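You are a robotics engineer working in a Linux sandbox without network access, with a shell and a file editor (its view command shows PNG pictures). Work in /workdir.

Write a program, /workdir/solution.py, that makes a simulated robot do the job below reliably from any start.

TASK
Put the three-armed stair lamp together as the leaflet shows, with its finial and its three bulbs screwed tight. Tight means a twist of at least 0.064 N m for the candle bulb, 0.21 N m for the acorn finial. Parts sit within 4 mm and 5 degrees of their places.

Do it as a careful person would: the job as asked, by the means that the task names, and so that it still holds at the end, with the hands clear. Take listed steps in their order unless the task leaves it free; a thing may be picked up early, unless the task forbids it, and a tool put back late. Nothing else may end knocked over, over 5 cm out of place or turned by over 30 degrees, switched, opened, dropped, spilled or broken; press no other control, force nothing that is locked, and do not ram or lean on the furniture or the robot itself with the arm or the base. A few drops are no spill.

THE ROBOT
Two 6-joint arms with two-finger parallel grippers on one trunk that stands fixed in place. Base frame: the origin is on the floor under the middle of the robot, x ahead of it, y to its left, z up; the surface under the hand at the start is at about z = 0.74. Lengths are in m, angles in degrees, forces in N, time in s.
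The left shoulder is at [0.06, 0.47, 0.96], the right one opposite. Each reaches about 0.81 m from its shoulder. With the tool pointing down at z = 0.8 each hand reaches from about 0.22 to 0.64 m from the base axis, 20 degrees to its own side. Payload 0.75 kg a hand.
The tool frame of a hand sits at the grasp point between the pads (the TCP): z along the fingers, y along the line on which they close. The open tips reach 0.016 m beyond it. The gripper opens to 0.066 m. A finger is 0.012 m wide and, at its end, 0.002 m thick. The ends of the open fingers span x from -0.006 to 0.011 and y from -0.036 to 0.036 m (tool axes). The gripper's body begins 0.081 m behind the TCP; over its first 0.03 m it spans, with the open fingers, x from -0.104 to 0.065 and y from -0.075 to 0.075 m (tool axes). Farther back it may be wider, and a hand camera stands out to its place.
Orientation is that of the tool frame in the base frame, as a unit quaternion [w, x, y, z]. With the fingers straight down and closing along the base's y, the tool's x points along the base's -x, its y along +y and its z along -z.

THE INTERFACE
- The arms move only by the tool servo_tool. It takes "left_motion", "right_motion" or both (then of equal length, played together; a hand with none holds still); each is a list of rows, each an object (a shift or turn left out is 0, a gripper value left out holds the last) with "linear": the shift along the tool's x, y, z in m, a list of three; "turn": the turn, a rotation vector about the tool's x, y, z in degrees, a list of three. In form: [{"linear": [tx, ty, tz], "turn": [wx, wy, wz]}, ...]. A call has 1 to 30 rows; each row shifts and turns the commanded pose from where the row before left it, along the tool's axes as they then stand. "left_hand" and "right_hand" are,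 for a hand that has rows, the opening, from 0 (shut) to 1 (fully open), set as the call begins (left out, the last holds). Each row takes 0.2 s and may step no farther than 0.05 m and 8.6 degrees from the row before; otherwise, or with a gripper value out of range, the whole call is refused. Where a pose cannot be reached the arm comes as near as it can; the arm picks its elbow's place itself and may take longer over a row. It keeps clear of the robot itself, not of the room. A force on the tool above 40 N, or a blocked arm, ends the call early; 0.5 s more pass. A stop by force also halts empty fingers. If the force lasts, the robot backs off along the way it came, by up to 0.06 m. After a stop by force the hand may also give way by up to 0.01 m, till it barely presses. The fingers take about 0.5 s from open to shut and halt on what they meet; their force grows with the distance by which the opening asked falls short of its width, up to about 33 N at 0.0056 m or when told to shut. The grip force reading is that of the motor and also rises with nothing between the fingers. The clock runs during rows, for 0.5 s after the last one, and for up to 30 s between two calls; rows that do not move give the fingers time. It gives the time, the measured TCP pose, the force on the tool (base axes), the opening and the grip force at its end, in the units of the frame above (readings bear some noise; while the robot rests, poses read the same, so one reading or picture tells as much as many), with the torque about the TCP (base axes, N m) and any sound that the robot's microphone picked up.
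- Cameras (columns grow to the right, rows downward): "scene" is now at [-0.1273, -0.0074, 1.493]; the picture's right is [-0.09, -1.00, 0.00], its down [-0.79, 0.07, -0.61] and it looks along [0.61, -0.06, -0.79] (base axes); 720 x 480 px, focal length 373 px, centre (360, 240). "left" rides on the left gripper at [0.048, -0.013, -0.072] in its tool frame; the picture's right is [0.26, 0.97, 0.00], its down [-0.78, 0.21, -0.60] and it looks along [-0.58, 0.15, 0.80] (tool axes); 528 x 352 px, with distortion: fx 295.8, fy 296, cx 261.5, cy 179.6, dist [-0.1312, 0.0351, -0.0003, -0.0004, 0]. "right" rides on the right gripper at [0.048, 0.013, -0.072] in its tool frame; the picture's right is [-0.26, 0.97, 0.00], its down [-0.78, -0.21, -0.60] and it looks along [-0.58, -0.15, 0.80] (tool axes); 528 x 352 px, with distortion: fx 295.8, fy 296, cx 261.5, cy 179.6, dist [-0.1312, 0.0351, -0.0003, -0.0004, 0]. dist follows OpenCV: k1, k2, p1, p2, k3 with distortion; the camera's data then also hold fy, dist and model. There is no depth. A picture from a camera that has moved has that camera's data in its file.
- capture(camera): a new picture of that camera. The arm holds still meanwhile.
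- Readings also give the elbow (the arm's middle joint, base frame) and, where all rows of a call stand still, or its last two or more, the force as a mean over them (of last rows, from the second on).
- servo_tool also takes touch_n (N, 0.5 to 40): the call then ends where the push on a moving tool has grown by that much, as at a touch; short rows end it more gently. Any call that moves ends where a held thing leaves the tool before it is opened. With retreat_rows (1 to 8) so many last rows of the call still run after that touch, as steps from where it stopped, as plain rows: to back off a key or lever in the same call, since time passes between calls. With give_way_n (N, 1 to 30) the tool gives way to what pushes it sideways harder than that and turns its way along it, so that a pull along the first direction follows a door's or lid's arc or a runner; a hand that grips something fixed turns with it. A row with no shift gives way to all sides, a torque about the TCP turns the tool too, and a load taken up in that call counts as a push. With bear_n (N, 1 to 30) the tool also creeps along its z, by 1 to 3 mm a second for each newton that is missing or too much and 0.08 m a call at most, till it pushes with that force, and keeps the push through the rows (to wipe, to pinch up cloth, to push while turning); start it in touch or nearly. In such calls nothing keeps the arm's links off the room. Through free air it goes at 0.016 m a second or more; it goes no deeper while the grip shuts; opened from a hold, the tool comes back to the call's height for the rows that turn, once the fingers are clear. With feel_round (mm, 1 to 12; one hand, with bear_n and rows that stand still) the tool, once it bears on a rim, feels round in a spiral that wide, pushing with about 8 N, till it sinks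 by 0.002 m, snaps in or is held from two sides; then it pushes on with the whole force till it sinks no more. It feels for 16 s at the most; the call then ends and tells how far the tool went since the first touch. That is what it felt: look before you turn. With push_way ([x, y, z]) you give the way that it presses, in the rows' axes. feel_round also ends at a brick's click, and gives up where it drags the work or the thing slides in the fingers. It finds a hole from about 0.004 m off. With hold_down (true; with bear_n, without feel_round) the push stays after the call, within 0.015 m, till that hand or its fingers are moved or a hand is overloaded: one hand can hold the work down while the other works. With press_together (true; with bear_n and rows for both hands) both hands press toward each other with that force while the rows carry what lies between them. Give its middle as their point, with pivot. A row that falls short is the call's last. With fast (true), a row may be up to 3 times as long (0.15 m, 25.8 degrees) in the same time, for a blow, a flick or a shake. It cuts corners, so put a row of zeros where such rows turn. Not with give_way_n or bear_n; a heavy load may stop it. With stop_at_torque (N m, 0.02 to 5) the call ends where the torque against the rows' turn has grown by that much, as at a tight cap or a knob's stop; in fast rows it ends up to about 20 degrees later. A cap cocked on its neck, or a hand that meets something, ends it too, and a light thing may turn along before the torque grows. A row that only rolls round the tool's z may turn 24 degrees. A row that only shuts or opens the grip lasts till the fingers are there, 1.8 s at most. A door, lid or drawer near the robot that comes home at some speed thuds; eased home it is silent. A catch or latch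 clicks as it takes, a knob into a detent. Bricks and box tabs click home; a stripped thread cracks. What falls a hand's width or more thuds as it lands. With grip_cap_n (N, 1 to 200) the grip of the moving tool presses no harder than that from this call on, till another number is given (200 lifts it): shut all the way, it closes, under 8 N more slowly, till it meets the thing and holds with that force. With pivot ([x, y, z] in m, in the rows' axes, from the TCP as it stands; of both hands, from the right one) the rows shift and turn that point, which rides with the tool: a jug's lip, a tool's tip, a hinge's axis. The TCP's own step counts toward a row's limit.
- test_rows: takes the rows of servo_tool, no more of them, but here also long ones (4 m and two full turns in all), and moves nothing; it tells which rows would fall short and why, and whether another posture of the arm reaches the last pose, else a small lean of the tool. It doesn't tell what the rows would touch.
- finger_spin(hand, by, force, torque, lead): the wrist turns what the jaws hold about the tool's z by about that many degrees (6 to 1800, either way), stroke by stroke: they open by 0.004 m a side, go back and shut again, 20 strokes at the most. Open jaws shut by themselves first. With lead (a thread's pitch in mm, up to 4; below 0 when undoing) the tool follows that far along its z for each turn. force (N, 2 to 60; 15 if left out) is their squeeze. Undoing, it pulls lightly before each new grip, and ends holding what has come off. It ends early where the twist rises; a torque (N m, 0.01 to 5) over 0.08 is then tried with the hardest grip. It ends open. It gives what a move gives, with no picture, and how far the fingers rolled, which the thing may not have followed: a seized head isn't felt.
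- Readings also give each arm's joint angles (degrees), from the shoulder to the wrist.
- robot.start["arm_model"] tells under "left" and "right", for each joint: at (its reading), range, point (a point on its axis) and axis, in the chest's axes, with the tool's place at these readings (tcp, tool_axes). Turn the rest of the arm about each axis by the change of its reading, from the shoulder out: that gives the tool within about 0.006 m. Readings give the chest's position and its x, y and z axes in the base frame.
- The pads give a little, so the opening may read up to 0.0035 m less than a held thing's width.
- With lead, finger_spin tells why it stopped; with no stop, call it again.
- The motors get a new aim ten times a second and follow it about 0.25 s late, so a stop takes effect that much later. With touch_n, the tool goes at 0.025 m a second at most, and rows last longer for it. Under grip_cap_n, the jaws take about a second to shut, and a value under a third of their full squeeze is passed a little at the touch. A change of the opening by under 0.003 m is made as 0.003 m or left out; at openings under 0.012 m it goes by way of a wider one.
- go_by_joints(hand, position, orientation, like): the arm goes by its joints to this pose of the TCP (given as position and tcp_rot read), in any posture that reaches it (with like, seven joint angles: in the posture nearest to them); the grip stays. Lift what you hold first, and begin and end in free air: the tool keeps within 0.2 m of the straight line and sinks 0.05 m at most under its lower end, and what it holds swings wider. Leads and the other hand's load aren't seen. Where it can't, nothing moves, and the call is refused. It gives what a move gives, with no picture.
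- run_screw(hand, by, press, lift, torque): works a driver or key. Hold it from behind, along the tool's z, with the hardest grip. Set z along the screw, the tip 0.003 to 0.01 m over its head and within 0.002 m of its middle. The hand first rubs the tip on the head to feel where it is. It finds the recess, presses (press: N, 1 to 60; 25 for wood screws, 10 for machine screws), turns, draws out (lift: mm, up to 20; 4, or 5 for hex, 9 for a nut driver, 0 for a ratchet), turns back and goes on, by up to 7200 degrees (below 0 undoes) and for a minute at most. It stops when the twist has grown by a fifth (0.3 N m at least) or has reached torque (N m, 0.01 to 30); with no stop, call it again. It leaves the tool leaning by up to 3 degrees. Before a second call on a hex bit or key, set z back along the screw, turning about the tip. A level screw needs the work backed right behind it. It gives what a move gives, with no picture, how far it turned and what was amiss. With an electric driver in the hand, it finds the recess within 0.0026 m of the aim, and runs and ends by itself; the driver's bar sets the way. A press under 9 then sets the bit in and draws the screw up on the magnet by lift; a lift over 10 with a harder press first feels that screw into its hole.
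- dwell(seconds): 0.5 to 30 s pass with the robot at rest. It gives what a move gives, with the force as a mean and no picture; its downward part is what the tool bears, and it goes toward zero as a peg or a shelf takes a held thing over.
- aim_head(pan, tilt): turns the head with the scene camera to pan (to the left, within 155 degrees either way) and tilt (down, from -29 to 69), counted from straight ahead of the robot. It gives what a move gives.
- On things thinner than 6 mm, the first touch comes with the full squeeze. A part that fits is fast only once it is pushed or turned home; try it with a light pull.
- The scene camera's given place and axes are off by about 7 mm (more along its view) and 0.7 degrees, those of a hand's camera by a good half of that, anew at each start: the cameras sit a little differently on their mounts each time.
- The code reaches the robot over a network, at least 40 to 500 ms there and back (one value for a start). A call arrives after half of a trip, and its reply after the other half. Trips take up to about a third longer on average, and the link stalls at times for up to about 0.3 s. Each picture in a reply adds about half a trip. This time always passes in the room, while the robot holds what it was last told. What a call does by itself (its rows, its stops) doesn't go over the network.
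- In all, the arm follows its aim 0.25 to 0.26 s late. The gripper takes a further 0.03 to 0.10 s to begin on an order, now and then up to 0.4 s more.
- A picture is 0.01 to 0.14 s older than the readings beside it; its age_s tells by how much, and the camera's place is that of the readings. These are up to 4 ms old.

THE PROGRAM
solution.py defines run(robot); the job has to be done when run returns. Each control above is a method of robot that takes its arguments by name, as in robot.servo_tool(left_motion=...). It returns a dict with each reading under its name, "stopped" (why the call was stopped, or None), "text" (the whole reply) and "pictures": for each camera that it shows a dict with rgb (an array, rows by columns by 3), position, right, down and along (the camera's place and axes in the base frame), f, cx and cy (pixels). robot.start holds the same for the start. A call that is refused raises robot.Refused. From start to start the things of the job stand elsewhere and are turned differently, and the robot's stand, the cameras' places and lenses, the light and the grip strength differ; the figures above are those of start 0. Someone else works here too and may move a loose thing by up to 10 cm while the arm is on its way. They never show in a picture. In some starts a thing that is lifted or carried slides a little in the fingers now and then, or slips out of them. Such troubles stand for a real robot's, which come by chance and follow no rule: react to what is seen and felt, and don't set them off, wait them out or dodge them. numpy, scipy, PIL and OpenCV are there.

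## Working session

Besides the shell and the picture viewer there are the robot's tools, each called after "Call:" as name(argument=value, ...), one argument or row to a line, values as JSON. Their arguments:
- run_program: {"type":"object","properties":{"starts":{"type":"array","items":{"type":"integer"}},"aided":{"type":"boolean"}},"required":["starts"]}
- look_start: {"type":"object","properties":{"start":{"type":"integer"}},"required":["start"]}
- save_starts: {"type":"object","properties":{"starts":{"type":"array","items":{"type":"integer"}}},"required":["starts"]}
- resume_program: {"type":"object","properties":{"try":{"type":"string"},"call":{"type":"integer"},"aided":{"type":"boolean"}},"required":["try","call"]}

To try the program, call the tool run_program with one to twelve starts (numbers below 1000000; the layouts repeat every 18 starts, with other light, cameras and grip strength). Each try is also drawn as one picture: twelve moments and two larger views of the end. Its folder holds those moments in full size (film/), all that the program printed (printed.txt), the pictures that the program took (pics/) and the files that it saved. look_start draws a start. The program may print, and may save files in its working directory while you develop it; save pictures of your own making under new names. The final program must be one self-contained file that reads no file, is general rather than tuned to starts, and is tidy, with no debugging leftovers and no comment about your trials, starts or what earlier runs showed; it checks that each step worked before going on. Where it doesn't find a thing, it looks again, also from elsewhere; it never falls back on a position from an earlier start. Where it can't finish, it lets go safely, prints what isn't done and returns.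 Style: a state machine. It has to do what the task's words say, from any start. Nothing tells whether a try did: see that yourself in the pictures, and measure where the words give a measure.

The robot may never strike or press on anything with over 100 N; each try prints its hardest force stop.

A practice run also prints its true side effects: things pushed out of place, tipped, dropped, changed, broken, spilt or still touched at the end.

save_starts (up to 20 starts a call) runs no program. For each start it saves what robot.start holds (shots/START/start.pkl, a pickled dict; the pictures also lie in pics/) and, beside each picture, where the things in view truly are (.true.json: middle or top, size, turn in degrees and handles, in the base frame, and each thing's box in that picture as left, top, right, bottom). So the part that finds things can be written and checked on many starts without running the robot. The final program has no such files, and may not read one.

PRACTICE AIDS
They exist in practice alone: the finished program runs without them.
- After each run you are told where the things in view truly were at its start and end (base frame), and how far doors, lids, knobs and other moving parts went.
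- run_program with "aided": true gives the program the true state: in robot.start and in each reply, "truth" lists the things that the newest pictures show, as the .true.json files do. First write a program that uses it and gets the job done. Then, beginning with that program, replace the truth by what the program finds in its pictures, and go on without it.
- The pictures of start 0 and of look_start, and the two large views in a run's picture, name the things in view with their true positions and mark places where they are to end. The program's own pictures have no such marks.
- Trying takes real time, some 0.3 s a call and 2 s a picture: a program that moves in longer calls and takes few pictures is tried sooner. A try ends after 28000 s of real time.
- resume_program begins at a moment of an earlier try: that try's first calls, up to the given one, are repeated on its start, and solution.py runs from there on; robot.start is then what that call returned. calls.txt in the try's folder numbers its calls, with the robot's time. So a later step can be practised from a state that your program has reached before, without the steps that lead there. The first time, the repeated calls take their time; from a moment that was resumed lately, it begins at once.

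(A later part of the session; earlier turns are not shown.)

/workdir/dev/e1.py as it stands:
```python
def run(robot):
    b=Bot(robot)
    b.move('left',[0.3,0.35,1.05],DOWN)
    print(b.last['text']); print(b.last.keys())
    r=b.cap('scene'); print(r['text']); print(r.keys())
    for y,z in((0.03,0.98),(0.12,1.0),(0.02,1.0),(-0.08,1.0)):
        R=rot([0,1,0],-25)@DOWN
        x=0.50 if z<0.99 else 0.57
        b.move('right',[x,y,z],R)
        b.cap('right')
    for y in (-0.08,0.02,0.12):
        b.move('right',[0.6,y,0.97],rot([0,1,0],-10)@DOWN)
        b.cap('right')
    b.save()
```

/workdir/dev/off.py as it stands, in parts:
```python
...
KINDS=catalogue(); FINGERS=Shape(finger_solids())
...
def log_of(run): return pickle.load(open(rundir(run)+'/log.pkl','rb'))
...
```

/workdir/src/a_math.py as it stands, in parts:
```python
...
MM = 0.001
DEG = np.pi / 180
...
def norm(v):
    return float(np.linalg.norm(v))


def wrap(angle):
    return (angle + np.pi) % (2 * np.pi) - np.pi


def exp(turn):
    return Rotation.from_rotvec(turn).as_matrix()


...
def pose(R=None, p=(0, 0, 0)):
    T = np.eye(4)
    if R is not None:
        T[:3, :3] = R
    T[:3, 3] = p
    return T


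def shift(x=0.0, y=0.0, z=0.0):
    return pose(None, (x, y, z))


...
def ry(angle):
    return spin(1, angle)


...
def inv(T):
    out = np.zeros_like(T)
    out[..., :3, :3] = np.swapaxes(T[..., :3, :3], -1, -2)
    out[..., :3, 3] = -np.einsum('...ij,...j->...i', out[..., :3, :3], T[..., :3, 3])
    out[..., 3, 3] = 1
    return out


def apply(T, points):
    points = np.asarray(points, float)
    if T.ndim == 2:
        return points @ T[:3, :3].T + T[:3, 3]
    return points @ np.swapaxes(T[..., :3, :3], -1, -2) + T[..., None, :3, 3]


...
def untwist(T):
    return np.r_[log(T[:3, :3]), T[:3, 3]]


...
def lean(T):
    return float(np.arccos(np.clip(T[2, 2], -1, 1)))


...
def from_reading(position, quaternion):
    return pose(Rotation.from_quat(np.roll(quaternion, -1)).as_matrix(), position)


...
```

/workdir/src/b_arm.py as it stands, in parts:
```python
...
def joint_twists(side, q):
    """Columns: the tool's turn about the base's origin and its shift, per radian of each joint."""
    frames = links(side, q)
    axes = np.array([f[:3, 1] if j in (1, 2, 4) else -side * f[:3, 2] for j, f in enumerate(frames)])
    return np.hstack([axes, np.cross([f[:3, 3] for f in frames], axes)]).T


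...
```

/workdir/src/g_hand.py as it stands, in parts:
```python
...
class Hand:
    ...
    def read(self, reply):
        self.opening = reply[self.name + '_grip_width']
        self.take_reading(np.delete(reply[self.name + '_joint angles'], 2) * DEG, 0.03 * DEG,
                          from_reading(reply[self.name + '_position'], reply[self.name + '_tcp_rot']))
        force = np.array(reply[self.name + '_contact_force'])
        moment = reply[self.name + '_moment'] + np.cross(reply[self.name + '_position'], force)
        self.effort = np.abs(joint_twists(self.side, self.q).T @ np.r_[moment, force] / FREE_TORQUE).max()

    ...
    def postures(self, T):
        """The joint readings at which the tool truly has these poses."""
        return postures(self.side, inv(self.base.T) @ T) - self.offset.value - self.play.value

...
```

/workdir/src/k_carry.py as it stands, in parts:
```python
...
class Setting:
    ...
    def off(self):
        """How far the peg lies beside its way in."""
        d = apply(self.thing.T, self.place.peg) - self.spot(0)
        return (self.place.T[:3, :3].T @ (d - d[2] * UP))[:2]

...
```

```bash
cd /workdir && grep -l feel_round exp/*.py dev/*.py runs/*/solution.py | head; grep -n "JOINT_LOW\|JOINT_HIGH" src/b_arm.py; cat tmp/e1.py; python3 tmp/e1.py 018_start42 018_start54 2>&1 | cut -c1-200 | head -90
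```

```text
exp/x6.py
runs/017_start36/solution.py
runs/017_start38/solution.py
runs/017_start39/solution.py
runs/017_start41/solution.py
6:JOINT_LOW = np.array([-168, -98, 22, -165, -99, -168]) * DEG
7:JOINT_HIGH = np.array([168, 66, 172, 165, 120, 168]) * DEG
52:    return np.all((q > JOINT_LOW) & (q < JOINT_HIGH), -1)
# true block height / offset at each 'seen' of arm insertions
import pickle,glob,sys,re,numpy as np
np.set_printoptions(precision=1,suppress=True,linewidth=200)
for run in sys.argv[1:]:
    L=pickle.load(open(glob.glob(f'/workdir/runs/*{run}')[-1]+'/log.pkl','rb')); on=False; print('==',run)
    for n in L['notes']:
        if n[0]!='say': continue
        s=n[2]
        if s.startswith('take arm'): take=s[:42]
        if s.startswith('put '): on=s.startswith('put arm on foot'); on and print(n[1],take,s[-55:]); line=''
        if on and (s.strip().startswith(('seen','pressed','wiggled','released','TROUBLE'))):
            m=re.match(r'\s*(\w+) \[(.*?)\]',s); v=np.array(m.group(2).split(),float) if m and m.group(1) in('seen','pressed','wiggled') else None
            if v is not None and v[2]<23:
                t=''
                if m.group(1)=='seen':
                    tr=L['calls'][n[1]-1][2].get('truth',[]); f=[x for x in tr if x['name']=='lamp foot']
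                    a=[x for x in tr if x['name']=='lamp arm' and f and np.hypot(*(np.array(x['centre'])-f[0]['centre'])[:2])<.1]
                    a=sorted(a,key=lambda x:-x['centre'][2])[:1]
                    t=f"<{a[0]['centre'][2]*1e3-826:.0f}/{a[0]['tilt']}>" if a else '<>'
                line+=f" {m.group(1)[0]}{v[2]:.1f}({v[0]:.0f},{v[1]:.0f}){t}"
            elif v is None: print('   ',line,'|',s[:60]); line=''; on=on and not s.startswith('rel')
== 018_start42
209 take arm 7 left pitch 25.0 yaw 180.0 cost  ] cost 1.45 [ 44.89  15.72 116.92  35.5   29.97 -62.91]
     p19.7(1,-4) p19.4(0,-3) s20.1(0,-2)<28/12> s22.1(-1,-3)<21/1> p20.6(-0,-5) p20.5(-0,-5) s20.7(0,-4)<30/13> s20.8(-4,-7)<21/1> p19.8(2,-4) p19.5(0,-2) s20.3(1,-1)<29/14> s22.5(-1,-2)<22/1> p20.6(1
276 take arm 7 left pitch 25.0 yaw 180.0 cost  7] cost 3.1 [ 46.21  17.06 113.66  27.44  33.03 -53.46]
     p20.9(1,-4) p20.8(1,-4) s21.2(1,-3)<30/14> p21.1(1,-5) p21.1(1,-5) s21.1(1,-4)<27/11> s22.5(-2,-6)<21/0> p19.9(1,-4) p19.8(1,-4) s20.3(1,-4)<25/10> s22.4(-4,-5)<17/4> p20.1(1,-4) p20.0(0,-3) s20.
378 take arm 9 left pitch 20.0 yaw 180.0 cost  ] cost 1.49 [ 45.89  16.88 112.9   26.3   35.47 -51.61]
     p19.8(1,-4) p19.6(0,-3) s19.9(0,-2)<26/10> s22.2(-5,-3)<19/2> p20.0(1,-4) p19.8(-0,-3) s20.2(0,-2)<28/12> s22.1(-4,-4)<21/0> p19.8(-1,-5) p19.8(-1,-4) s20.2(-0,-4)<29/13> s22.0(-1,-5)<21/0> p20.1
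445 take arm 9 left pitch 20.0 yaw 180.0 cost  ] cost 2.26 [ 46.46  17.67 111.19  23.64  36.96 -49.55]
     p19.7(2,-3) p19.8(0,-2) s20.1(0,-2)<29/13> s22.3(-4,-3)<21/0> p19.8(2,-3) p19.6(-0,-2) s20.1(0,-2)<29/13> s22.4(-4,-4)<21/0> p19.1(2,-4) p18.8(2,-3) s19.6(2,-3)<24/10> s12.3(2,0)<8/3> p9.4(1,0) w
1608 take arm 8 right pitch 25.0 yaw 180.0 cost ] cost 1.49 [ 69.7   41.79  70.49 -15.66  45.32  36.06]
     p19.9(2,-4) p19.6(2,-2) s20.2(2,-3)<27/13> p20.2(2,-3) p20.2(1,-3) s20.6(1,-4)<27/13> p22.0(2,-3) p22.1(2,-3) s22.7(2,-4)<28/12> p22.1(2,-3) | TROUBLE the arm does not find its way in
1671 take arm 8 right pitch 25.0 yaw 180.0 cost 5] cost 2.2 [ 69.71  41.49  71.65 -16.96  43.5   36.44]
     p22.6(-2,-6) p22.4(-3,-5) p20.5(2,-3) p20.6(2,-3) s20.9(2,-4)<27/13> p20.5(2,-3) p20.4(2,-3) s21.0(2,-4)<25/11> p22.3(-1,-5) p22.4(-2,-4) s22.8(-2,-5)<25/11> | TROUBLE the arm does not find its w
1836 take arm 7 right pitch 25.0 yaw 180.0 cost ] cost 2.91 [ 69.72  42.03  69.78 -16.23  46.16  36.15]
     p19.8(2,-4) p16.6(1,0) s17.4(2,-1)<26/14> s10.5(0,-0)<7/2> p9.9(1,0) w9.5(1,0) s9.8(-1,-0)<7/1> | released True [-0.74  0.21  8.52] 0.92 [([0.27, 0.043, 0.823
== 018_start54
170 take arm 9 left pitch 25.0 yaw 180.0 cost  ] cost 1.37 [ 59.35  18.88 111.67 -18.83  24.38  29.01]
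     p19.6(1,-4) p18.6(1,-3) s18.9(1,-3)<21/10> s20.6(-4,-0)<18/3> p18.7(3,-3) p18.2(-0,-2) s18.6(0,-2)<25/10> s18.6(-0,0)<14/4> p18.3(2,-4) p18.2(-0,-2) s18.6(0,-2)<23/9> s12.0(1,0)<7/4> p11.8(1,0) w
263 take arm 8 left pitch 25.0 yaw 180.0 cost   1.53 [  44.69   45.71   63.53   19.23   85.85 -122.18]
     p20.5(4,-3) p18.0(1,-0) s18.0(1,-0)<24/11> s14.9(1,1)<11/3> p12.0(1,0) w10.7(1,0) s11.5(1,1)<9/1> | released False [2.04 0.67 8.69] 1.34 [([0.412, 0.092, 0.824]
315 take arm 7 left pitch 20.0 yaw 180.0 cost  ] cost 3.05 [ 63.76  50.28  53.13 -18.    93.27 142.83]
     p19.8(3,-3) p19.7(3,-3) s20.0(2,-3)<25/9> s22.5(-0,4)<19/3> p20.5(4,-2) p20.4(3,-2) s21.0(3,-2)<25/7> s16.8(2,-0)<11/4> p16.5(2,-0) w11.5(2,-0) s11.9(2,-0)<7/4> | released True [-0.52 -0.26 14.3 
```

```bash
cd /workdir && cat exp/x6.py | head -90; python3 dev/lg.py 018_start42 205 240 | cut -c1-220
```

```text
Assembly.MOST_SETBACKS = 4


def corner(self, tx, ty):
    depth, sx = self.place.depth, (1 if ty < 0 else -1)
    self.place.peg = BLOCK_CORNER.copy()
    if sx < 0:
        self.place.peg[0] = -80.3 * MM
    inside = np.array([3.0 * sx, -3.0]) * MM
    self.tilt = np.array([tx, ty, 0]) * DEG
    self.hover(depth + 3 * MM, inside, 1.5 * MM)
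    self.press(depth - 4.5 * MM, inside)
    self.press(depth - 5 * MM, -0.8 * inside)
    self.watch(1)
    now = self.tilt[:2] / DEG
    keys = np.array([(-5, -2.4 * sx, 2.4, *now), (-7, -1.5 * sx, 1.5, *(0.25 * now)), (-10, 0, 0, 0, 0)])
    poses = []
    for row in np.vstack([np.linspace(keys[0], keys[1], 7)[1:], np.linspace(keys[1], keys[2], 5)[1:]]):
        self.tilt = np.r_[row[3:], 0] * DEG
        poses.append(self.tool(depth + row[0] * MM, row[1:3] * MM))
    self.hand.follow(poses, False)
    self.watch(1)


def straight(self):
    self.tilt = np.zeros(3)
    self.hover(self.place.depth + 2 * MM)
    self.press(self.place.depth - 4 * MM)
    self.watch(1)
    if self.height > self.place.depth - 3 * MM:
        self.wiggle(self.place.depth - 3 * MM, self.place.depth - 6 * MM, 2 * MM, 3)
        self.watch(1)


def feel(self):
    self.tilt = np.zeros(3)
    self.hover(self.place.depth + 2 * MM)
    way = (self.hand.T[:3, :3].T @ -UP).tolist()
    r = self.world.call('servo_tool', **{self.hand.name + '_motion': [STILL] * 3}, bear_n=8, feel_round=4, push_way=way)
    say('FEEL', r['stopped'], [l for l in r['text'].split('\n') if not l.startswith(('left_', 'right_', 'chest', 'head'))])
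    self.hand.slack, self.hand.aim = np.zeros(6), self.hand.q - self.hand.sag
    self.watch(1)


def trials(self):
    s = self.setting = Setting(self.grasp, self.targets)
    if not (s.place.in_lamp and on_block(inv(s.thing.local))):
        s.arrive(); s.enter(); s.lower()
        return self.let_go
    s.arrive()
    first = not any(t.in_lamp for t in self.parts)
    ways = [('c99', lambda: corner(s, -9, -9)), ('str', lambda: straight(s)), ('c64', lambda: corner(s, -6, -4)), ('feel', lambda: feel(s)),
            ('out', lambda: corner(s, -6, 5)), ('c77', lambda: corner(s, -7, -7))] + [('c77', lambda: corner(s, -7, -7))] * 3
    for k, (name, way) in enumerate(ways):
        try:
            way()
        except Trouble as t:
            say('TR', t)
            if not self.grasp.holds(): raise
        ok = s.height < s.place.depth - 4 * MM
        say('TRIAL', name, ok, s.height / MM, 'in hand', untwist(self.grasp.relation @ s.thing.local) / ([DEG] * 3 + [MM] * 3))
        if ok and k >= 5:
            break
        s.hand.relax()
        s.tilt = np.zeros(3)
        s.hand.glide(s.tool(s.place.depth + 12 * MM), 4 * MM, free=False)
        s.hand.jump(s.hand.posture_near(s.tool(s.place.depth + 16 * MM), s.hand.q))
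        s.place.peg = BLOCK_CORNER.copy()
        s.watch(1)
    s.press(HALF_IN - 3 * MM)
    s.watch(1)
    s.wiggle(s.height - 2 * MM, HALF_IN - 4 * MM, 1 * MM, 1.5)
    s.watch(1)
    self.grasp.release(s.place.parent)
    g, hand, thing = self.grasp, s.hand, s.thing
    if thing.seat:
        hand.set_opening(0, 5)
        tip = np.array([7, 0, 16]) * MM
        R = (thing.seat.T @ g.relation)[:3, :3]
        top = lambda h: apply(thing.seat.T, (-89 * MM, 0, -29.9 * MM + h))
        h = (inv(thing.seat.T) @ thing.T @ shift(*BLOCK_CORNER))[2, 3] - BLOCK_CORNER[2]
        hand.settle(pose(R, top(h + 6 * MM)) @ shift(*-tip), tip, 1.5 * MM, 3)
        for goal in (h - 6 * MM, -4 * MM, -10 * MM):
            hand.slide_to(tip, top(goal), 2.5 * MM, False)
            say('PUSH', goal / MM, (apply(hand.T, tip) - top(0)) / MM, force(hand), hand.effort)
        hand.slide_to(tip, top(25 * MM), 8 * MM, False)
        hand.set_opening(40 * MM)
        thing.loosen(2, (1, 1, 6), thing.level_frame)
206 settled [-0.1  -0.17  0.25 -0.18  0.33  0.66]
207 grip 15.2 15.6
209 in hand [ 0.07 -2.    1.15 -0.24  1.76  3.87] sag [-0.03  1.75  0.87 -0.04  0.35  0.01]
209 STATE set_down
209 put arm on foot [310.01 207.36 857.22] cost 1.45 [ 44.89  15.72 116.92  35.5   29.97 -62.91]
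213   seen [ 1.84 -1.89 48.37] virtual [ 1.18 -2.51 48.06] tilt [-0.07  0.94  0.54] F [ 2.7 -2.7 -2. ] e 0.4
216   seen [ 3.79 -2.96 33.37] virtual [ 3.79 -3.27 33.05] tilt [-8.7  -8.69 -0.45] F [-1.7  4.  -1.5] e 0.9
221   hover [ 3.1  -3.95 23.56] virtual [ 3.09 -3.96 23.56] tilt [-8.9  -7.9  -0.12] F [ 0.5 -0.3  0.1] e 0.1
222   pressed [ 1.22 -3.74 19.67] virtual [ 3.   -3.   16.31] tilt [-9.19 -7.46 -0.16] F [-1.4  2.8  8.8] e 2.1
223   pressed [ 0.06 -3.07 19.38] virtual [-2.41  2.38 15.81] tilt [-9.18 -8.    0.25] F [-2.8  7.6  8.7] e 1.8
224   seen [ 0.29 -2.41 20.07] virtual [-2.29  2.55 16.2 ] tilt [-9.14 -6.96  0.2 ] F [-2.8  7.6  8.7] e 1.8
226   seen [-0.74 -2.73 22.08] virtual [ 0.43  0.12 10.56] tilt [-0.86  0.74 -0.13] F [-5.2  8.9 19.7] e 4.3
228   seen [ 3.77 -1.68 32.22] virtual [ 3.39 -1.47 31.64] tilt [-0.84  0.13 -0.4 ] F [-0.5  0.8 -3.3] e 0.8
230   seen [ 2.65 -0.95 36.07] virtual [ 2.49 -1.21 35.53] tilt [-8.77 -8.58 -0.37] F [-1.2  3.5 -1. ] e 0.7
236   hover [ 2.82 -2.74 23.66] virtual [ 2.81 -2.75 23.66] tilt [-8.64 -8.58 -0.46] F [-2.2  2.2 -1.6] e 0.8
237   pressed [-0.13 -4.98 20.55] virtual [ 3.   -3.   16.31] tilt [-8.94 -7.87 -0.46] F [-1.5  1.9  8.1] e 1.9
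238   pressed [-0.09 -4.84 20.48] virtual [-2.41  2.39 15.81] tilt [-9.09 -8.32 -0.03] F [-3.7  9.2  8.7] e 1.7
239   seen [ 0.37 -4.34 20.67] virtual [-2.26  2.54 15.98] tilt [-9.12 -8.16 -0.06] F [-3.7  9.2  8.7] e 1.7
```

```bash
cd /workdir && cat > tmp/e2.py <<'E'
# believed vs true centre of the held arm, relative to the foot, at each look
exec(open('/workdir/dev/off.py').read())
run,a,b=sys.argv[1],int(sys.argv[2]),int(sys.argv[3])
L=log_of(run)
sh=KINDS['arm'].shape
lo,hi=sh.point.min(0),sh.point.max(0); c=(lo+hi)/2
for n in L['notes']:
    if a<=n[1]<=b and n[0]=='look' and n[2]!='scene':
        tr=L['calls'][n[1]-1][2].get('truth',[])
        hT=n[5][n[2]=='right'][0]
        i,name,T,o=min((x for x in n[4] if x[1]=='arm'),key=lambda x:norm(apply(x[2],(-.088,0,-.035))-hT[:3,3]))
        t=[x for x in tr if x['name']=='lamp arm' and norm(x['centre']-apply(T,c))<.04]
        f=[x for x in n[4] if x[1]=='foot'][0]; tf=[x for x in tr if x['name']=='lamp foot']
        fit=[x for x in L['notes'] if x[0]=='fit' and x[1]==n[1] and x[2]==i]
        rel=untwist(inv(hT)@T@shift(-.088,0,-.035)@inv(ry(np.pi)))/([DEG]*3+[MM]*3)
        print(n[1],o,'err',(apply(T,c)-t[0]['centre'])/MM if t else '', 'tilt',round(lean(T)/DEG,1),t[0]['tilt'] if t else '','foot err',(f[2][:2,3]-tf[0]['centre'][:2])/MM if tf else '', 'local',rel,[(round(x[4],2),x[5]) for x in fit])
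E
python3 tmp/e2.py 018_start45 170 300 | cut -c1-200; python3 dev/lg.py 018_start45 195 300 | cut -c1-170 | head -50
```

```text
171 True err [-2.09  1.14  1.  ] tilt 0.6 0 foot err [-3.29  0.89] local [ 38.48  -0.91 175.67   0.21   0.44  42.42] [(0.75, 123)]
178 True err [-1.65  0.42  0.44] tilt 1.4 1 foot err [-3.28  0.92] local [ -39.85    0.88 -174.94    4.39    0.36   14.13] [(0.74, 103)]
184 True err [-3.18 -0.68  2.64] tilt 1.3 1 foot err [-3.33  0.2 ] local [ -41.18    0.54 -175.03    4.41    0.48   13.84] [(0.76, 103)]
186 True err [-2.78 -1.08  2.29] tilt 12.8 11 foot err [-3.34  0.13] local [ 41.41  -0.54 175.11   4.53   0.56  13.6 ] [(0.71, 105)]
192 True err [-2.62 -1.    4.02] tilt 11.9 11 foot err [-3.29  0.12] local [ 38.3   -0.16 175.7    4.32   0.65  13.5 ] [(0.75, 103)]
194 True err [-3.16 -0.91  4.  ] tilt 1.6 6 foot err [-3.26  0.09] local [ 36.05   0.34 176.04   3.92   0.79  13.62] [(0.76, 103)]
196 True err [-2.96 -1.21  3.8 ] tilt 2.7 7 foot err [-3.14  0.11] local [ 35.6    0.57 176.04   3.92   0.88  13.57] [(0.68, 103)]
199 True err [-1.93 -1.09  4.03] tilt 12.8 12 foot err [-3.13  0.16] local [ 35.33   0.85 176.02   4.03   0.93  13.4 ] [(0.7, 104)]
206 True err [-1.82 -1.18  3.01] tilt 12.7 12 foot err [-3.07  0.19] local [ 33.95   1.07 176.26   3.97   0.91  13.35] [(0.71, 103)]
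208 True err [-3.   -0.71  3.06] tilt 0.6 4 foot err [-3.06  0.17] local [ 32.91   1.38 176.44   3.8    0.95  13.37] [(0.75, 102)]
210 True err [  2.01   7.16 -10.55] tilt 8.5 5 foot err [-3.02  0.16] local [ 21.33   1.52 178.37  -2.13   0.98  23.96] [(0.73, 103)]
212 True err [ -0.96   5.3  -12.09] tilt 12.4 17 foot err [-3.01  0.22] local [ 21.29   0.84 178.37  -1.69   0.99  23.08] [(0.78, 103)]
220 True err [ -1.26   4.45 -11.27] tilt 12.5 17 foot err [-2.96  0.25] local [ 21.12   0.65 178.4   -1.44   0.98  22.67] [(0.79, 102)]
222 True err [  1.26   6.   -11.85] tilt 1.3 4 foot err [-2.95  0.27] local [ 19.31   0.89 178.55  -1.93   0.85  23.1 ] [(0.76, 94)]
225 True err [  1.59   5.71 -12.09] tilt 1.0 4 foot err [-2.92  0.3 ] local [ 17.43   0.7  178.79  -2.33   0.73  23.49] [(0.79, 93)]
229 None err  tilt 1.0  foot err [-2.87  0.34] local [ -17.54    0.41 -178.82   -2.92   -1.87   72.53] [(0.46, 99)]
233 False err  tilt 1.0  foot err [-2.76  0.51] local [ -1.82   0.44 169.19 -95.46  29.82 104.87] [(0.16, 428)]
235 False err  tilt 1.0  foot err [-2.71  0.59] local [ 14.93   8.57 124.25 -68.05  67.23 108.29] [(0.11, 407)]
243 None err [-1.37  0.82  0.13] tilt 2.8 3 foot err [-2.5   0.54] local [  -3.08    0.63  128.89 -224.85 -208.75   49.19] []
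245 True err [-1.39  0.83  0.15] tilt 2.8 3 foot err [-2.45  0.65] local [  12.64    8.38  127.96 -205.87 -170.49  123.36] [(0.77, 32)]
247 - err [-1.39  0.85  0.15] tilt 2.9 3 foot err [-2.47  0.7 ] local [  -2.37    2.43  128.6  -345.99 -241.16   68.01] []
252 - err [-1.38  0.85  0.16] tilt 2.8 3 foot err [-2.43  0.69] local [  1.23   2.85 -74.26 139.43 -43.54  52.83] []
257 - err [-1.37  0.85  0.16] tilt 2.8 3 foot err [-2.43  0.7 ] local [  -2.11    2.17   61.31 -261.8   298.32   49.04] []
261 True err [-1.34  0.89  0.12] tilt 2.9 3 foot err [-2.46  0.67] local [  -0.23    2.69   -5.96 -135.29   34.68   53.4 ] [(0.59, 164)]
263 True err [-1.39  0.8   0.19] tilt 2.9 3 foot err [-2.46  0.68] local [-0.28  2.32 15.75 21.43 -3.3  50.69] [(0.8, 483)]
267 - err [-1.39  0.8   0.19] tilt 3.0 3 foot err [-2.47  0.68] local [  -1.37    2.45   37.79 -343.56  488.99   49.53] []
271 - err [-1.39  0.8   0.19] tilt 3.0 3 foot err [-2.47  0.68] local [ -3.58  17.75 -29.31 224.23 -11.16 -19.83] []
276 - err [-1.39  0.8   0.19] tilt 2.9 3 foot err [-2.47  0.69] local [   8.82   14.36   83.19 -325.08  332.66  166.96] []
278 - err [-1.38  0.81  0.2 ] tilt 3.0 3 foot err [-2.46  0.68] local [  -4.93   -0.07  173.42 -322.49 -519.78   51.43] []
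283 - err [-1.4   1.43 -0.31] tilt 3.4 3 foot err [-2.46  0.68] local [  0.16   3.26  -6.94 169.71  -4.31  52.48] []
288 - err [-1.39  0.81  0.19] tilt 3.0 3 foot err [-2.47  0.68] local [ -0.84   2.8   38.46 -53.04 607.43  55.53] []
292 True err [-1.53  1.23 -0.18] tilt 3.4 3 foot err [-2.47  0.68] local [  -0.49    3.59   16.47 -153.5  -126.65   54.82] [(0.62, 52)]
294 None err [-1.54  1.24 -0.18] tilt 3.4 3 foot err [-2.47  0.68] local [  -0.24    2.46   15.66   -1.75 -125.82   50.52] []
297 - err [-1.43  0.78  0.24] tilt 3.0 3 foot err [-2.48  0.68] local [  -0.48    2.78   15.13 -124.85  765.71   54.85] []
299 - err [-1.43  0.79  0.24] tilt 3.0 3 foot err [-2.47  0.68] local [  -1.87    1.9    60.89 -547.21  581.63   47.47] []
196   seen [ 0.1  -6.3  30.04] virtual [-0.42 -6.4  30.13] tilt [-1.14  2.38  0.28] F [ 0.9  0.  -3.7] e 1.0
199   seen [ 5.31 -1.46 35.33] virtual [ 4.8  -1.66 35.13] tilt [-8.84 -9.2  -0.17] F [ 0.9  0.8 -0.6] e 0.7
203   hover [ 2.85 -3.19 23.55] virtual [ 2.82 -3.24 23.55] tilt [-8.94 -9.12 -0.25] F [ 1.  -1.2  0. ] e 0.3
204   pressed [ 3.34 -2.61 19.24] virtual [ 3.03 -3.05 16.31] tilt [-8.85 -9.26 -0.32] F [-1.5 -0.8  8.6] e 2.3
205   pressed [ 3.22 -2.6  19.  ] virtual [-2.37  2.37 15.82] tilt [-9.52 -8.95 -0.51] F [-5.9  4.8  5.4] e 1.1
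206   seen [ 3.22 -2.52 19.33] virtual [-2.75  2.37 15.98] tilt [-9.72 -8.1  -0.43] F [-5.9  4.8  5.4] e 1.1
208   seen [ 3.32 -1.72 22.35] virtual [-0.79  0.05 11.25] tilt [-0.1   0.44  0.18] F [-4.5  3.8  6.2] e 1.2
210   seen [-9.01 -4.63 24.27] virtual [-9.52 -4.65 23.93] tilt [-0.86  8.32  0.45] F [ 0.1  0.1 -2.9] e 0.8
212   seen [ 2.67 -2.02 36.62] virtual [ 1.91 -1.84 36.52] tilt [-8.63 -8.83 -0.15] F [-1.7  2.1 -1.5] e 0.6
217   hover [ 2.87 -3.67 24.05] virtual [ 2.83 -3.72 24.05] tilt [-8.05 -9.17 -0.36] F [ 0.3 -1.  -0.6] e 0.2
218   pressed [ 2.76 -3.41 17.73] virtual [ 3.   -3.04 16.31] tilt [-7.57 -9.42 -0.39] F [ 0.8 -0.3 -1. ] e 0.4
219   pressed [ 0.78 -3.38 16.91] virtual [-2.39  2.36 15.81] tilt [-8.6  -9.14 -0.53] F [-4.   5.6 -2.2] e 1.2
220   seen [ 1.29 -3.21 17.2 ] virtual [-2.23  2.27 16.02] tilt [-8.58 -9.05 -0.45] F [-4.   5.6 -2.2] e 1.2
222   seen [-2.65  1.54 14.27] virtual [-1.5   0.48 10.68] tilt [0.22 1.15 0.53] F [ 1.  -2.2  2.9] e 0.9
223   pressed [-2.85  1.57 14.09] virtual [ 0.01 -0.02  9.02] tilt [0.56 1.17 0.49] F [ 1.6 -1.2  5.2] e 1.5
224   wiggled [ 0.42 -1.36 13.86] virtual [ 0.04 -0.03  8.01] tilt [ 0.31 -0.31  0.56] F [-0.8  0.1  0.4] e 0.2
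225   seen [-0.18 -1.27 13.75] virtual [-0.84  0.31  8.06] tilt [0.35 0.87 0.51] F [-0.8  0.1  0.4] e 0.2
225 STATE let_go
229 released False [ 0.5  -0.61 12.46] 0.98 []
230 STATE choose_job
230 STATE inspect
233 find arm 7 -0.67 [288.05  27.99 837.34]
233 find arm 7 -0.67 [288.05  27.99 837.34]
235 find arm 7 -0.96 [287.68  29.32 840.18]
235 find arm 7 -0.81 [404.86  81.47 818.88]
235 STATE survey
239 find arm 7 -0.73 [487.98 416.62 783.67]
239 STATE sweep
243 find arm 7 0.0 None
243 STATE sweep
245 find arm 7 0.09 [411.88 286.32 767.98]
245 STATE sweep
247 find arm 7 -0.18 [290.01  28.09 835.37]
247 STATE sweep
252 find arm 7 0.08 [ 445.77 -149.98  772.63]
252 STATE sweep
257 find arm 7 0.38 [665.46  44.83 767.89]
257 STATE sweep
261 find arm 7 0.09 [302.29 160.15 821.57]
261 STATE sweep
263 find arm 7 0.25 [487.39 415.76 780.18]
263 STATE sweep
267 find arm 7 0.0 None
267 STATE sweep
271 find arm 7 0.0 None
271 STATE sweep
276 find arm 7 0.0 None
276 STATE sweep
278 find arm 7 0.34 [ 473.46 -206.    765.35]
278 STATE sweep
```

```bash
cd /workdir && rm -f tmp/a.png && python3 dev/ov.py 018_start45 "[178,192,208,210]" 2 1.2 && ls -la tmp/a.png
```

```text
['178 left', '192 left', '208 left', '210 left']
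-rw-r--r-- 1 agent agent 1371084 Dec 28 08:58 tmp/a.png
```

View /workdir/tmp/a.png

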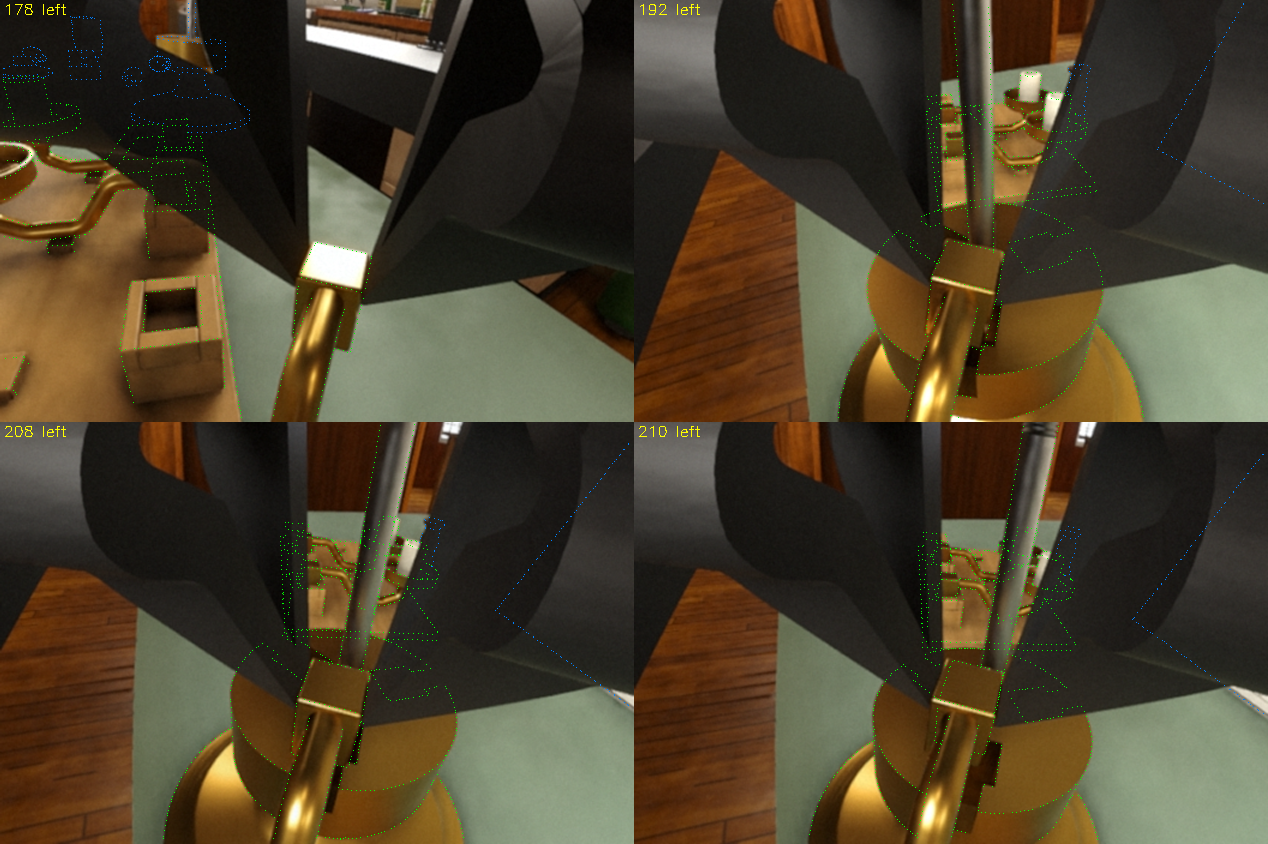

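```bash
cd /workdir && for r in 36 38 39 41; do python3 dev/lg.py 017_start$r | grep -E "TRIAL|FEEL" | cut -c1-150; done; python3 -c "import mujoco" 2>&1 | tail -1
cat > tmp/k1.py <<'E'
# joint stiffness: torque reading against (command - measured), from servo rows replayed
exec(open('/workdir/dev/off.py').read())
X={j:[] for j in range(6)}
for run in ('018_start42','018_start47','018_start54'):
    L=log_of(run); cmd={}
    prev={}
    for c in L['calls']:
        r=c[2]
        if not isinstance(r,dict) or 'left_position' not in r: continue
        for h,s in (('left',1),('right',-1)):
            q=np.delete(r[h+'_joint angles'],2)*DEG
            moved_=False
            if c[0]=='go_by_joints' and c[1]['hand']==h:
                cmd[h]=from_reading(c[1]['position'],c[1]['orientation']); prev.pop(h,None)
            elif c[0]=='servo_tool' and h+'_motion' in c[1] and cmd.get(h) is not None:
                for row in c[1][h+'_motion']: cmd[h]=cmd[h]@pose(exp(np.array(row.get('turn',[0,0,0]))*DEG),row['linear'])
                moved_=True
            if r['stopped'] or c[0]=='finger_spin': cmd[h]=None; prev.pop(h,None)
            if cmd.get(h) is None or not moved_: continue
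            f=q+wrap(postures(s,cmd[h])-q); a=f[np.argmin(np.nan_to_num(np.abs(f-q).sum(1),nan=99))]
            F=np.array(r[h+'_contact_force']); tau=joint_twists(s,q).T@np.r_[r[h+'_moment']+np.cross(r[h+'_position'],F),F]
            if h in prev and np.abs(prev[h][0]-q).max()<4*DEG:
                for j in range(6): X[j].append(((q-a)[j]-prev[h][1][j],tau[j]-prev[h][2][j]))
            prev[h]=(q,q-a,tau)
for j in range(6):
    x=np.array(X[j]); x=x[np.abs(x[:,0])<3*DEG]; k=x[:,0]@x[:,1]/(x[:,0]@x[:,0]); k2=x[:,1]@x[:,1]/(x[:,0]@x[:,1])
    print(j,len(x),'K',round(k,1),round(k2,1),'r',round(np.corrcoef(x.T)[0,1],2),'sd',round(x[:,0].std()/DEG,2))
E
python3 tmp/k1.py
```

```text
170 TRIAL c99 True 12.09 in hand [ 0.31  1.75  0.72 -6.2   0.76 -6.5 ]
188 TRIAL str True 16.21 in hand [ -0.05   7.99   0.06  -4.63   0.02 -16.87]
204 TRIAL c64 True 16.4 in hand [  0.3    9.31  -0.6   -4.79  -1.05 -19.18]
218 FEEL None ['time: 347.1', "left joints allow a turn about the tool's z of: [210.0, -140.0]", 'the left tool went since the first touch: [-0.0136, 
220 TRIAL feel False 18.29 in hand [ -1.79  17.49  -0.35  -2.81   0.28 -31.4 ]
237 TRIAL out False 22.05 in hand [ -1.16  15.01   0.33   5.37   1.62 -21.51]
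254 TRIAL c77 True 11.33 in hand [ -0.91  16.24   0.55   5.85   1.71 -23.15]
301 TRIAL c99 True 11.65 in hand [-0.76 -2.29  0.67 -0.21  1.55  4.8 ]
314 TRIAL str True 16.48 in hand [-0.43 -2.49  1.05 -0.19  1.97  5.23]
330 TRIAL c64 True 14.99 in hand [-0.14 -2.26  1.21 -0.01  2.    4.91]
343 FEEL stopped in row 3 (left hand): it sank and bears again, or is held from two sides; the commanded pose is now the measured one ['time: 533.2', 
344 TRIAL feel True 11.29 in hand [-0.31 -2.11  1.4   0.01  2.35  4.65]
360 TRIAL out True 13.83 in hand [ 0.11 -2.08  1.54  0.08  2.3   4.64]
378 TRIAL c77 True 13.5 in hand [-0.66 -1.79  1.95  0.21  3.4   4.09]
215 TRIAL c99 False 22.64 in hand [-0.49  1.35  0.69  1.29  1.59 -2.31]
232 TRIAL str False 22.39 in hand [-0.84  1.63  0.51  1.92  1.59 -2.54]
249 TRIAL c64 False 22.72 in hand [-1.41  2.13  0.2   2.44  1.54 -3.11]
262 FEEL None ['time: 432.6', "left joints allow a turn about the tool's z of: [160.0, -190.0]", 'the left tool went since the first touch: [0.0049, 0
263 TRIAL feel False 23.12 in hand [-0.96  2.74  0.46  2.84  1.69 -3.91]
280 TRIAL out False 23.25 in hand [-1.63 -1.39  0.48  0.93  2.23  3.  ]
297 TRIAL c77 False 23.68 in hand [-2.02 -2.57  0.84 -0.08  3.11  5.02]
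314 TRIAL c77 False 23.73 in hand [-2.07 -2.12  0.97  0.09  3.29  4.36]
330 TRIAL c77 False 23.91 in hand [-2.64 -1.33  0.92  0.28  3.55  3.02]
346 TRIAL c77 False 23.66 in hand [-2.28 -1.38  0.87  0.22  3.24  3.07]
150 TRIAL c99 True 12.13 in hand [ -0.88   6.85   0.21   0.74   0.82 -15.07]
167 TRIAL str True 14.36 in hand [ -1.11   8.38  -0.29  -4.81  -0.16 -21.61]
184 TRIAL c64 True 15.0 in hand [ -0.82   8.38  -0.43  -4.53  -0.44 -21.42]
198 FEEL None ['time: 349.7', "left joints allow a turn about the tool's z of: [220.0, -120.0]", 'the left tool went since the first touch: [-0.0021, 
199 TRIAL feel False 26.38 in hand [  0.89  22.49   1.74   6.12   2.26 -36.46]
216 TRIAL out True 15.5 in hand [ -2.5   29.43   1.2   -1.45   2.54 -52.5 ]
234 TRIAL c77 True 11.92 in hand [ -6.04  27.95   6.06   3.77   9.93 -47.19]
278 TRIAL c99 True 11.6 in hand [-0.43 -2.88  1.28 -0.61  2.24  6.21]
293 TRIAL str False 23.43 in hand [-0.25  2.53  0.62  5.12  1.58 -0.78]
309 TRIAL c64 True 13.22 in hand [-0.47  3.34  0.62  5.36  1.65 -2.2 ]
319 FEEL stopped in row 3 (left hand): it sank and bears again, or is held from two sides; the commanded pose is now the measured one ['time: 560.6', 
320 TRIAL feel True 12.67 in hand [-0.22  3.98  0.65  5.57  1.48 -3.26]
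336 TRIAL out True 12.55 in hand [ 0.01  4.28  0.51  5.65  1.17 -3.66]
353 TRIAL c77 False 23.34 in hand [-0.43  5.83  0.65  6.25  1.53 -6.16]
369 TRIAL c77 True 12.56 in hand [-0.31  5.4   0.66  6.06  1.49 -5.53]
202 TRIAL c99 True 12.12 in hand [-0.49 -1.16  1.31 -0.7   2.46  3.8 ]
218 TRIAL str True 12.61 in hand [-1.42 -1.25  1.56 -0.7   3.45  4.04]
234 TRIAL c64 True 12.42 in hand [-2.17 -1.12  1.88 -0.51  4.38  3.96]
247 FEEL None ['time: 398.5', "left joints allow a turn about the tool's z of: [250.0, -90.0]", 'the left tool went since the first touch: [-0.0073, 0
248 TRIAL feel True 13.29 in hand [-1.7  -1.25  1.6  -0.57  3.64  4.25]
268 TRIAL out False 22.29 in hand [-1.85 -0.41  1.65 -0.04  3.85  3.04]
284 TRIAL c77 True 12.7 in hand [-2.56 -0.55  1.94  0.08  4.71  3.43]
335 TRIAL c99 True 11.45 in hand [-0.68  1.53  2.05 -0.08  3.55 -1.27]
348 TRIAL str False 22.53 in hand [-0.58  2.28  1.72 -0.18  3.3  -2.69]
364 TRIAL c64 False 22.61 in hand [-1.21  2.78  2.05 -0.11  3.99 -3.59]
375 FEEL stopped in row 3 (left hand): it sank and bears again, or is held from two sides; the commanded pose is now the measured one ['time: 589.8', 
376 TRIAL feel True 10.78 in hand [-1.16  2.54  1.98 -0.34  3.83 -3.28]
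392 TRIAL out True 14.21 in hand [-1.16  2.42  2.   -0.38  3.88 -3.08]
409 TRIAL c77 True 13.97 in hand [-1.3   2.95  2.33 -0.17  4.32 -3.93]
0 1313 K 41.3 214.3 r 0.44 sd 0.31
1 1314 K 90.6 264.1 r 0.59 sd 0.52
2 1315 K 97.8 168.7 r 0.76 sd 0.47
3 1315 K 6.5 486.8 r 0.12 sd 0.19
4 1315 K 16.7 1228.9 r 0.12 sd 0.24
5 1315 K 4.1 18.9 r 0.46 sd 0.31
```

```bash
cd /workdir
cat dev/sub.py; sed -n 1,163p src/a_math.py | grep -n "^def \|^class " 
```

```text
def sub(path, old, new):
    s=open('/workdir/'+path).read(); assert s.count(old)==1, (path, old, s.count(old)); open('/workdir/'+path,'w').write(s.replace(old,new))
def cut(path, start, end, new):
    s=open('/workdir/'+path).read(); assert s.count(start)==1, (path, start, s.count(start)); i=s.index(start); j=s.index(end,i+1) if end else len(s)
    open('/workdir/'+path,'w').write(s[:i]+new+s[j:])
15:class Trouble(Exception):
19:class Refusal(Trouble):
25:def unit(v):
30:def norm(v):
34:def wrap(angle):
38:def exp(turn):
42:def log(R):
46:def pose(R=None, p=(0, 0, 0)):
54:def shift(x=0.0, y=0.0, z=0.0):
58:def spin(axis, angle):
67:def rx(angle):
71:def ry(angle):
75:def rz(angle):
79:def inv(T):
87:def apply(T, points):
94:def moved(T, by):
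98:def turned(T, turn, about):
104:def swing(a, b):
113:def along(direction, origin=(0, 0, 0)):
118:def twist(x):
123:def untwist(T):
127:def adjoint(T):
135:def blend(A, B, part):
140:def gap(A, B):
145:def lean(T):
149:def heading(v):
153:def nearest_rotation(M):
158:def from_reading(position, quaternion):
162:def from_picture(picture):
```

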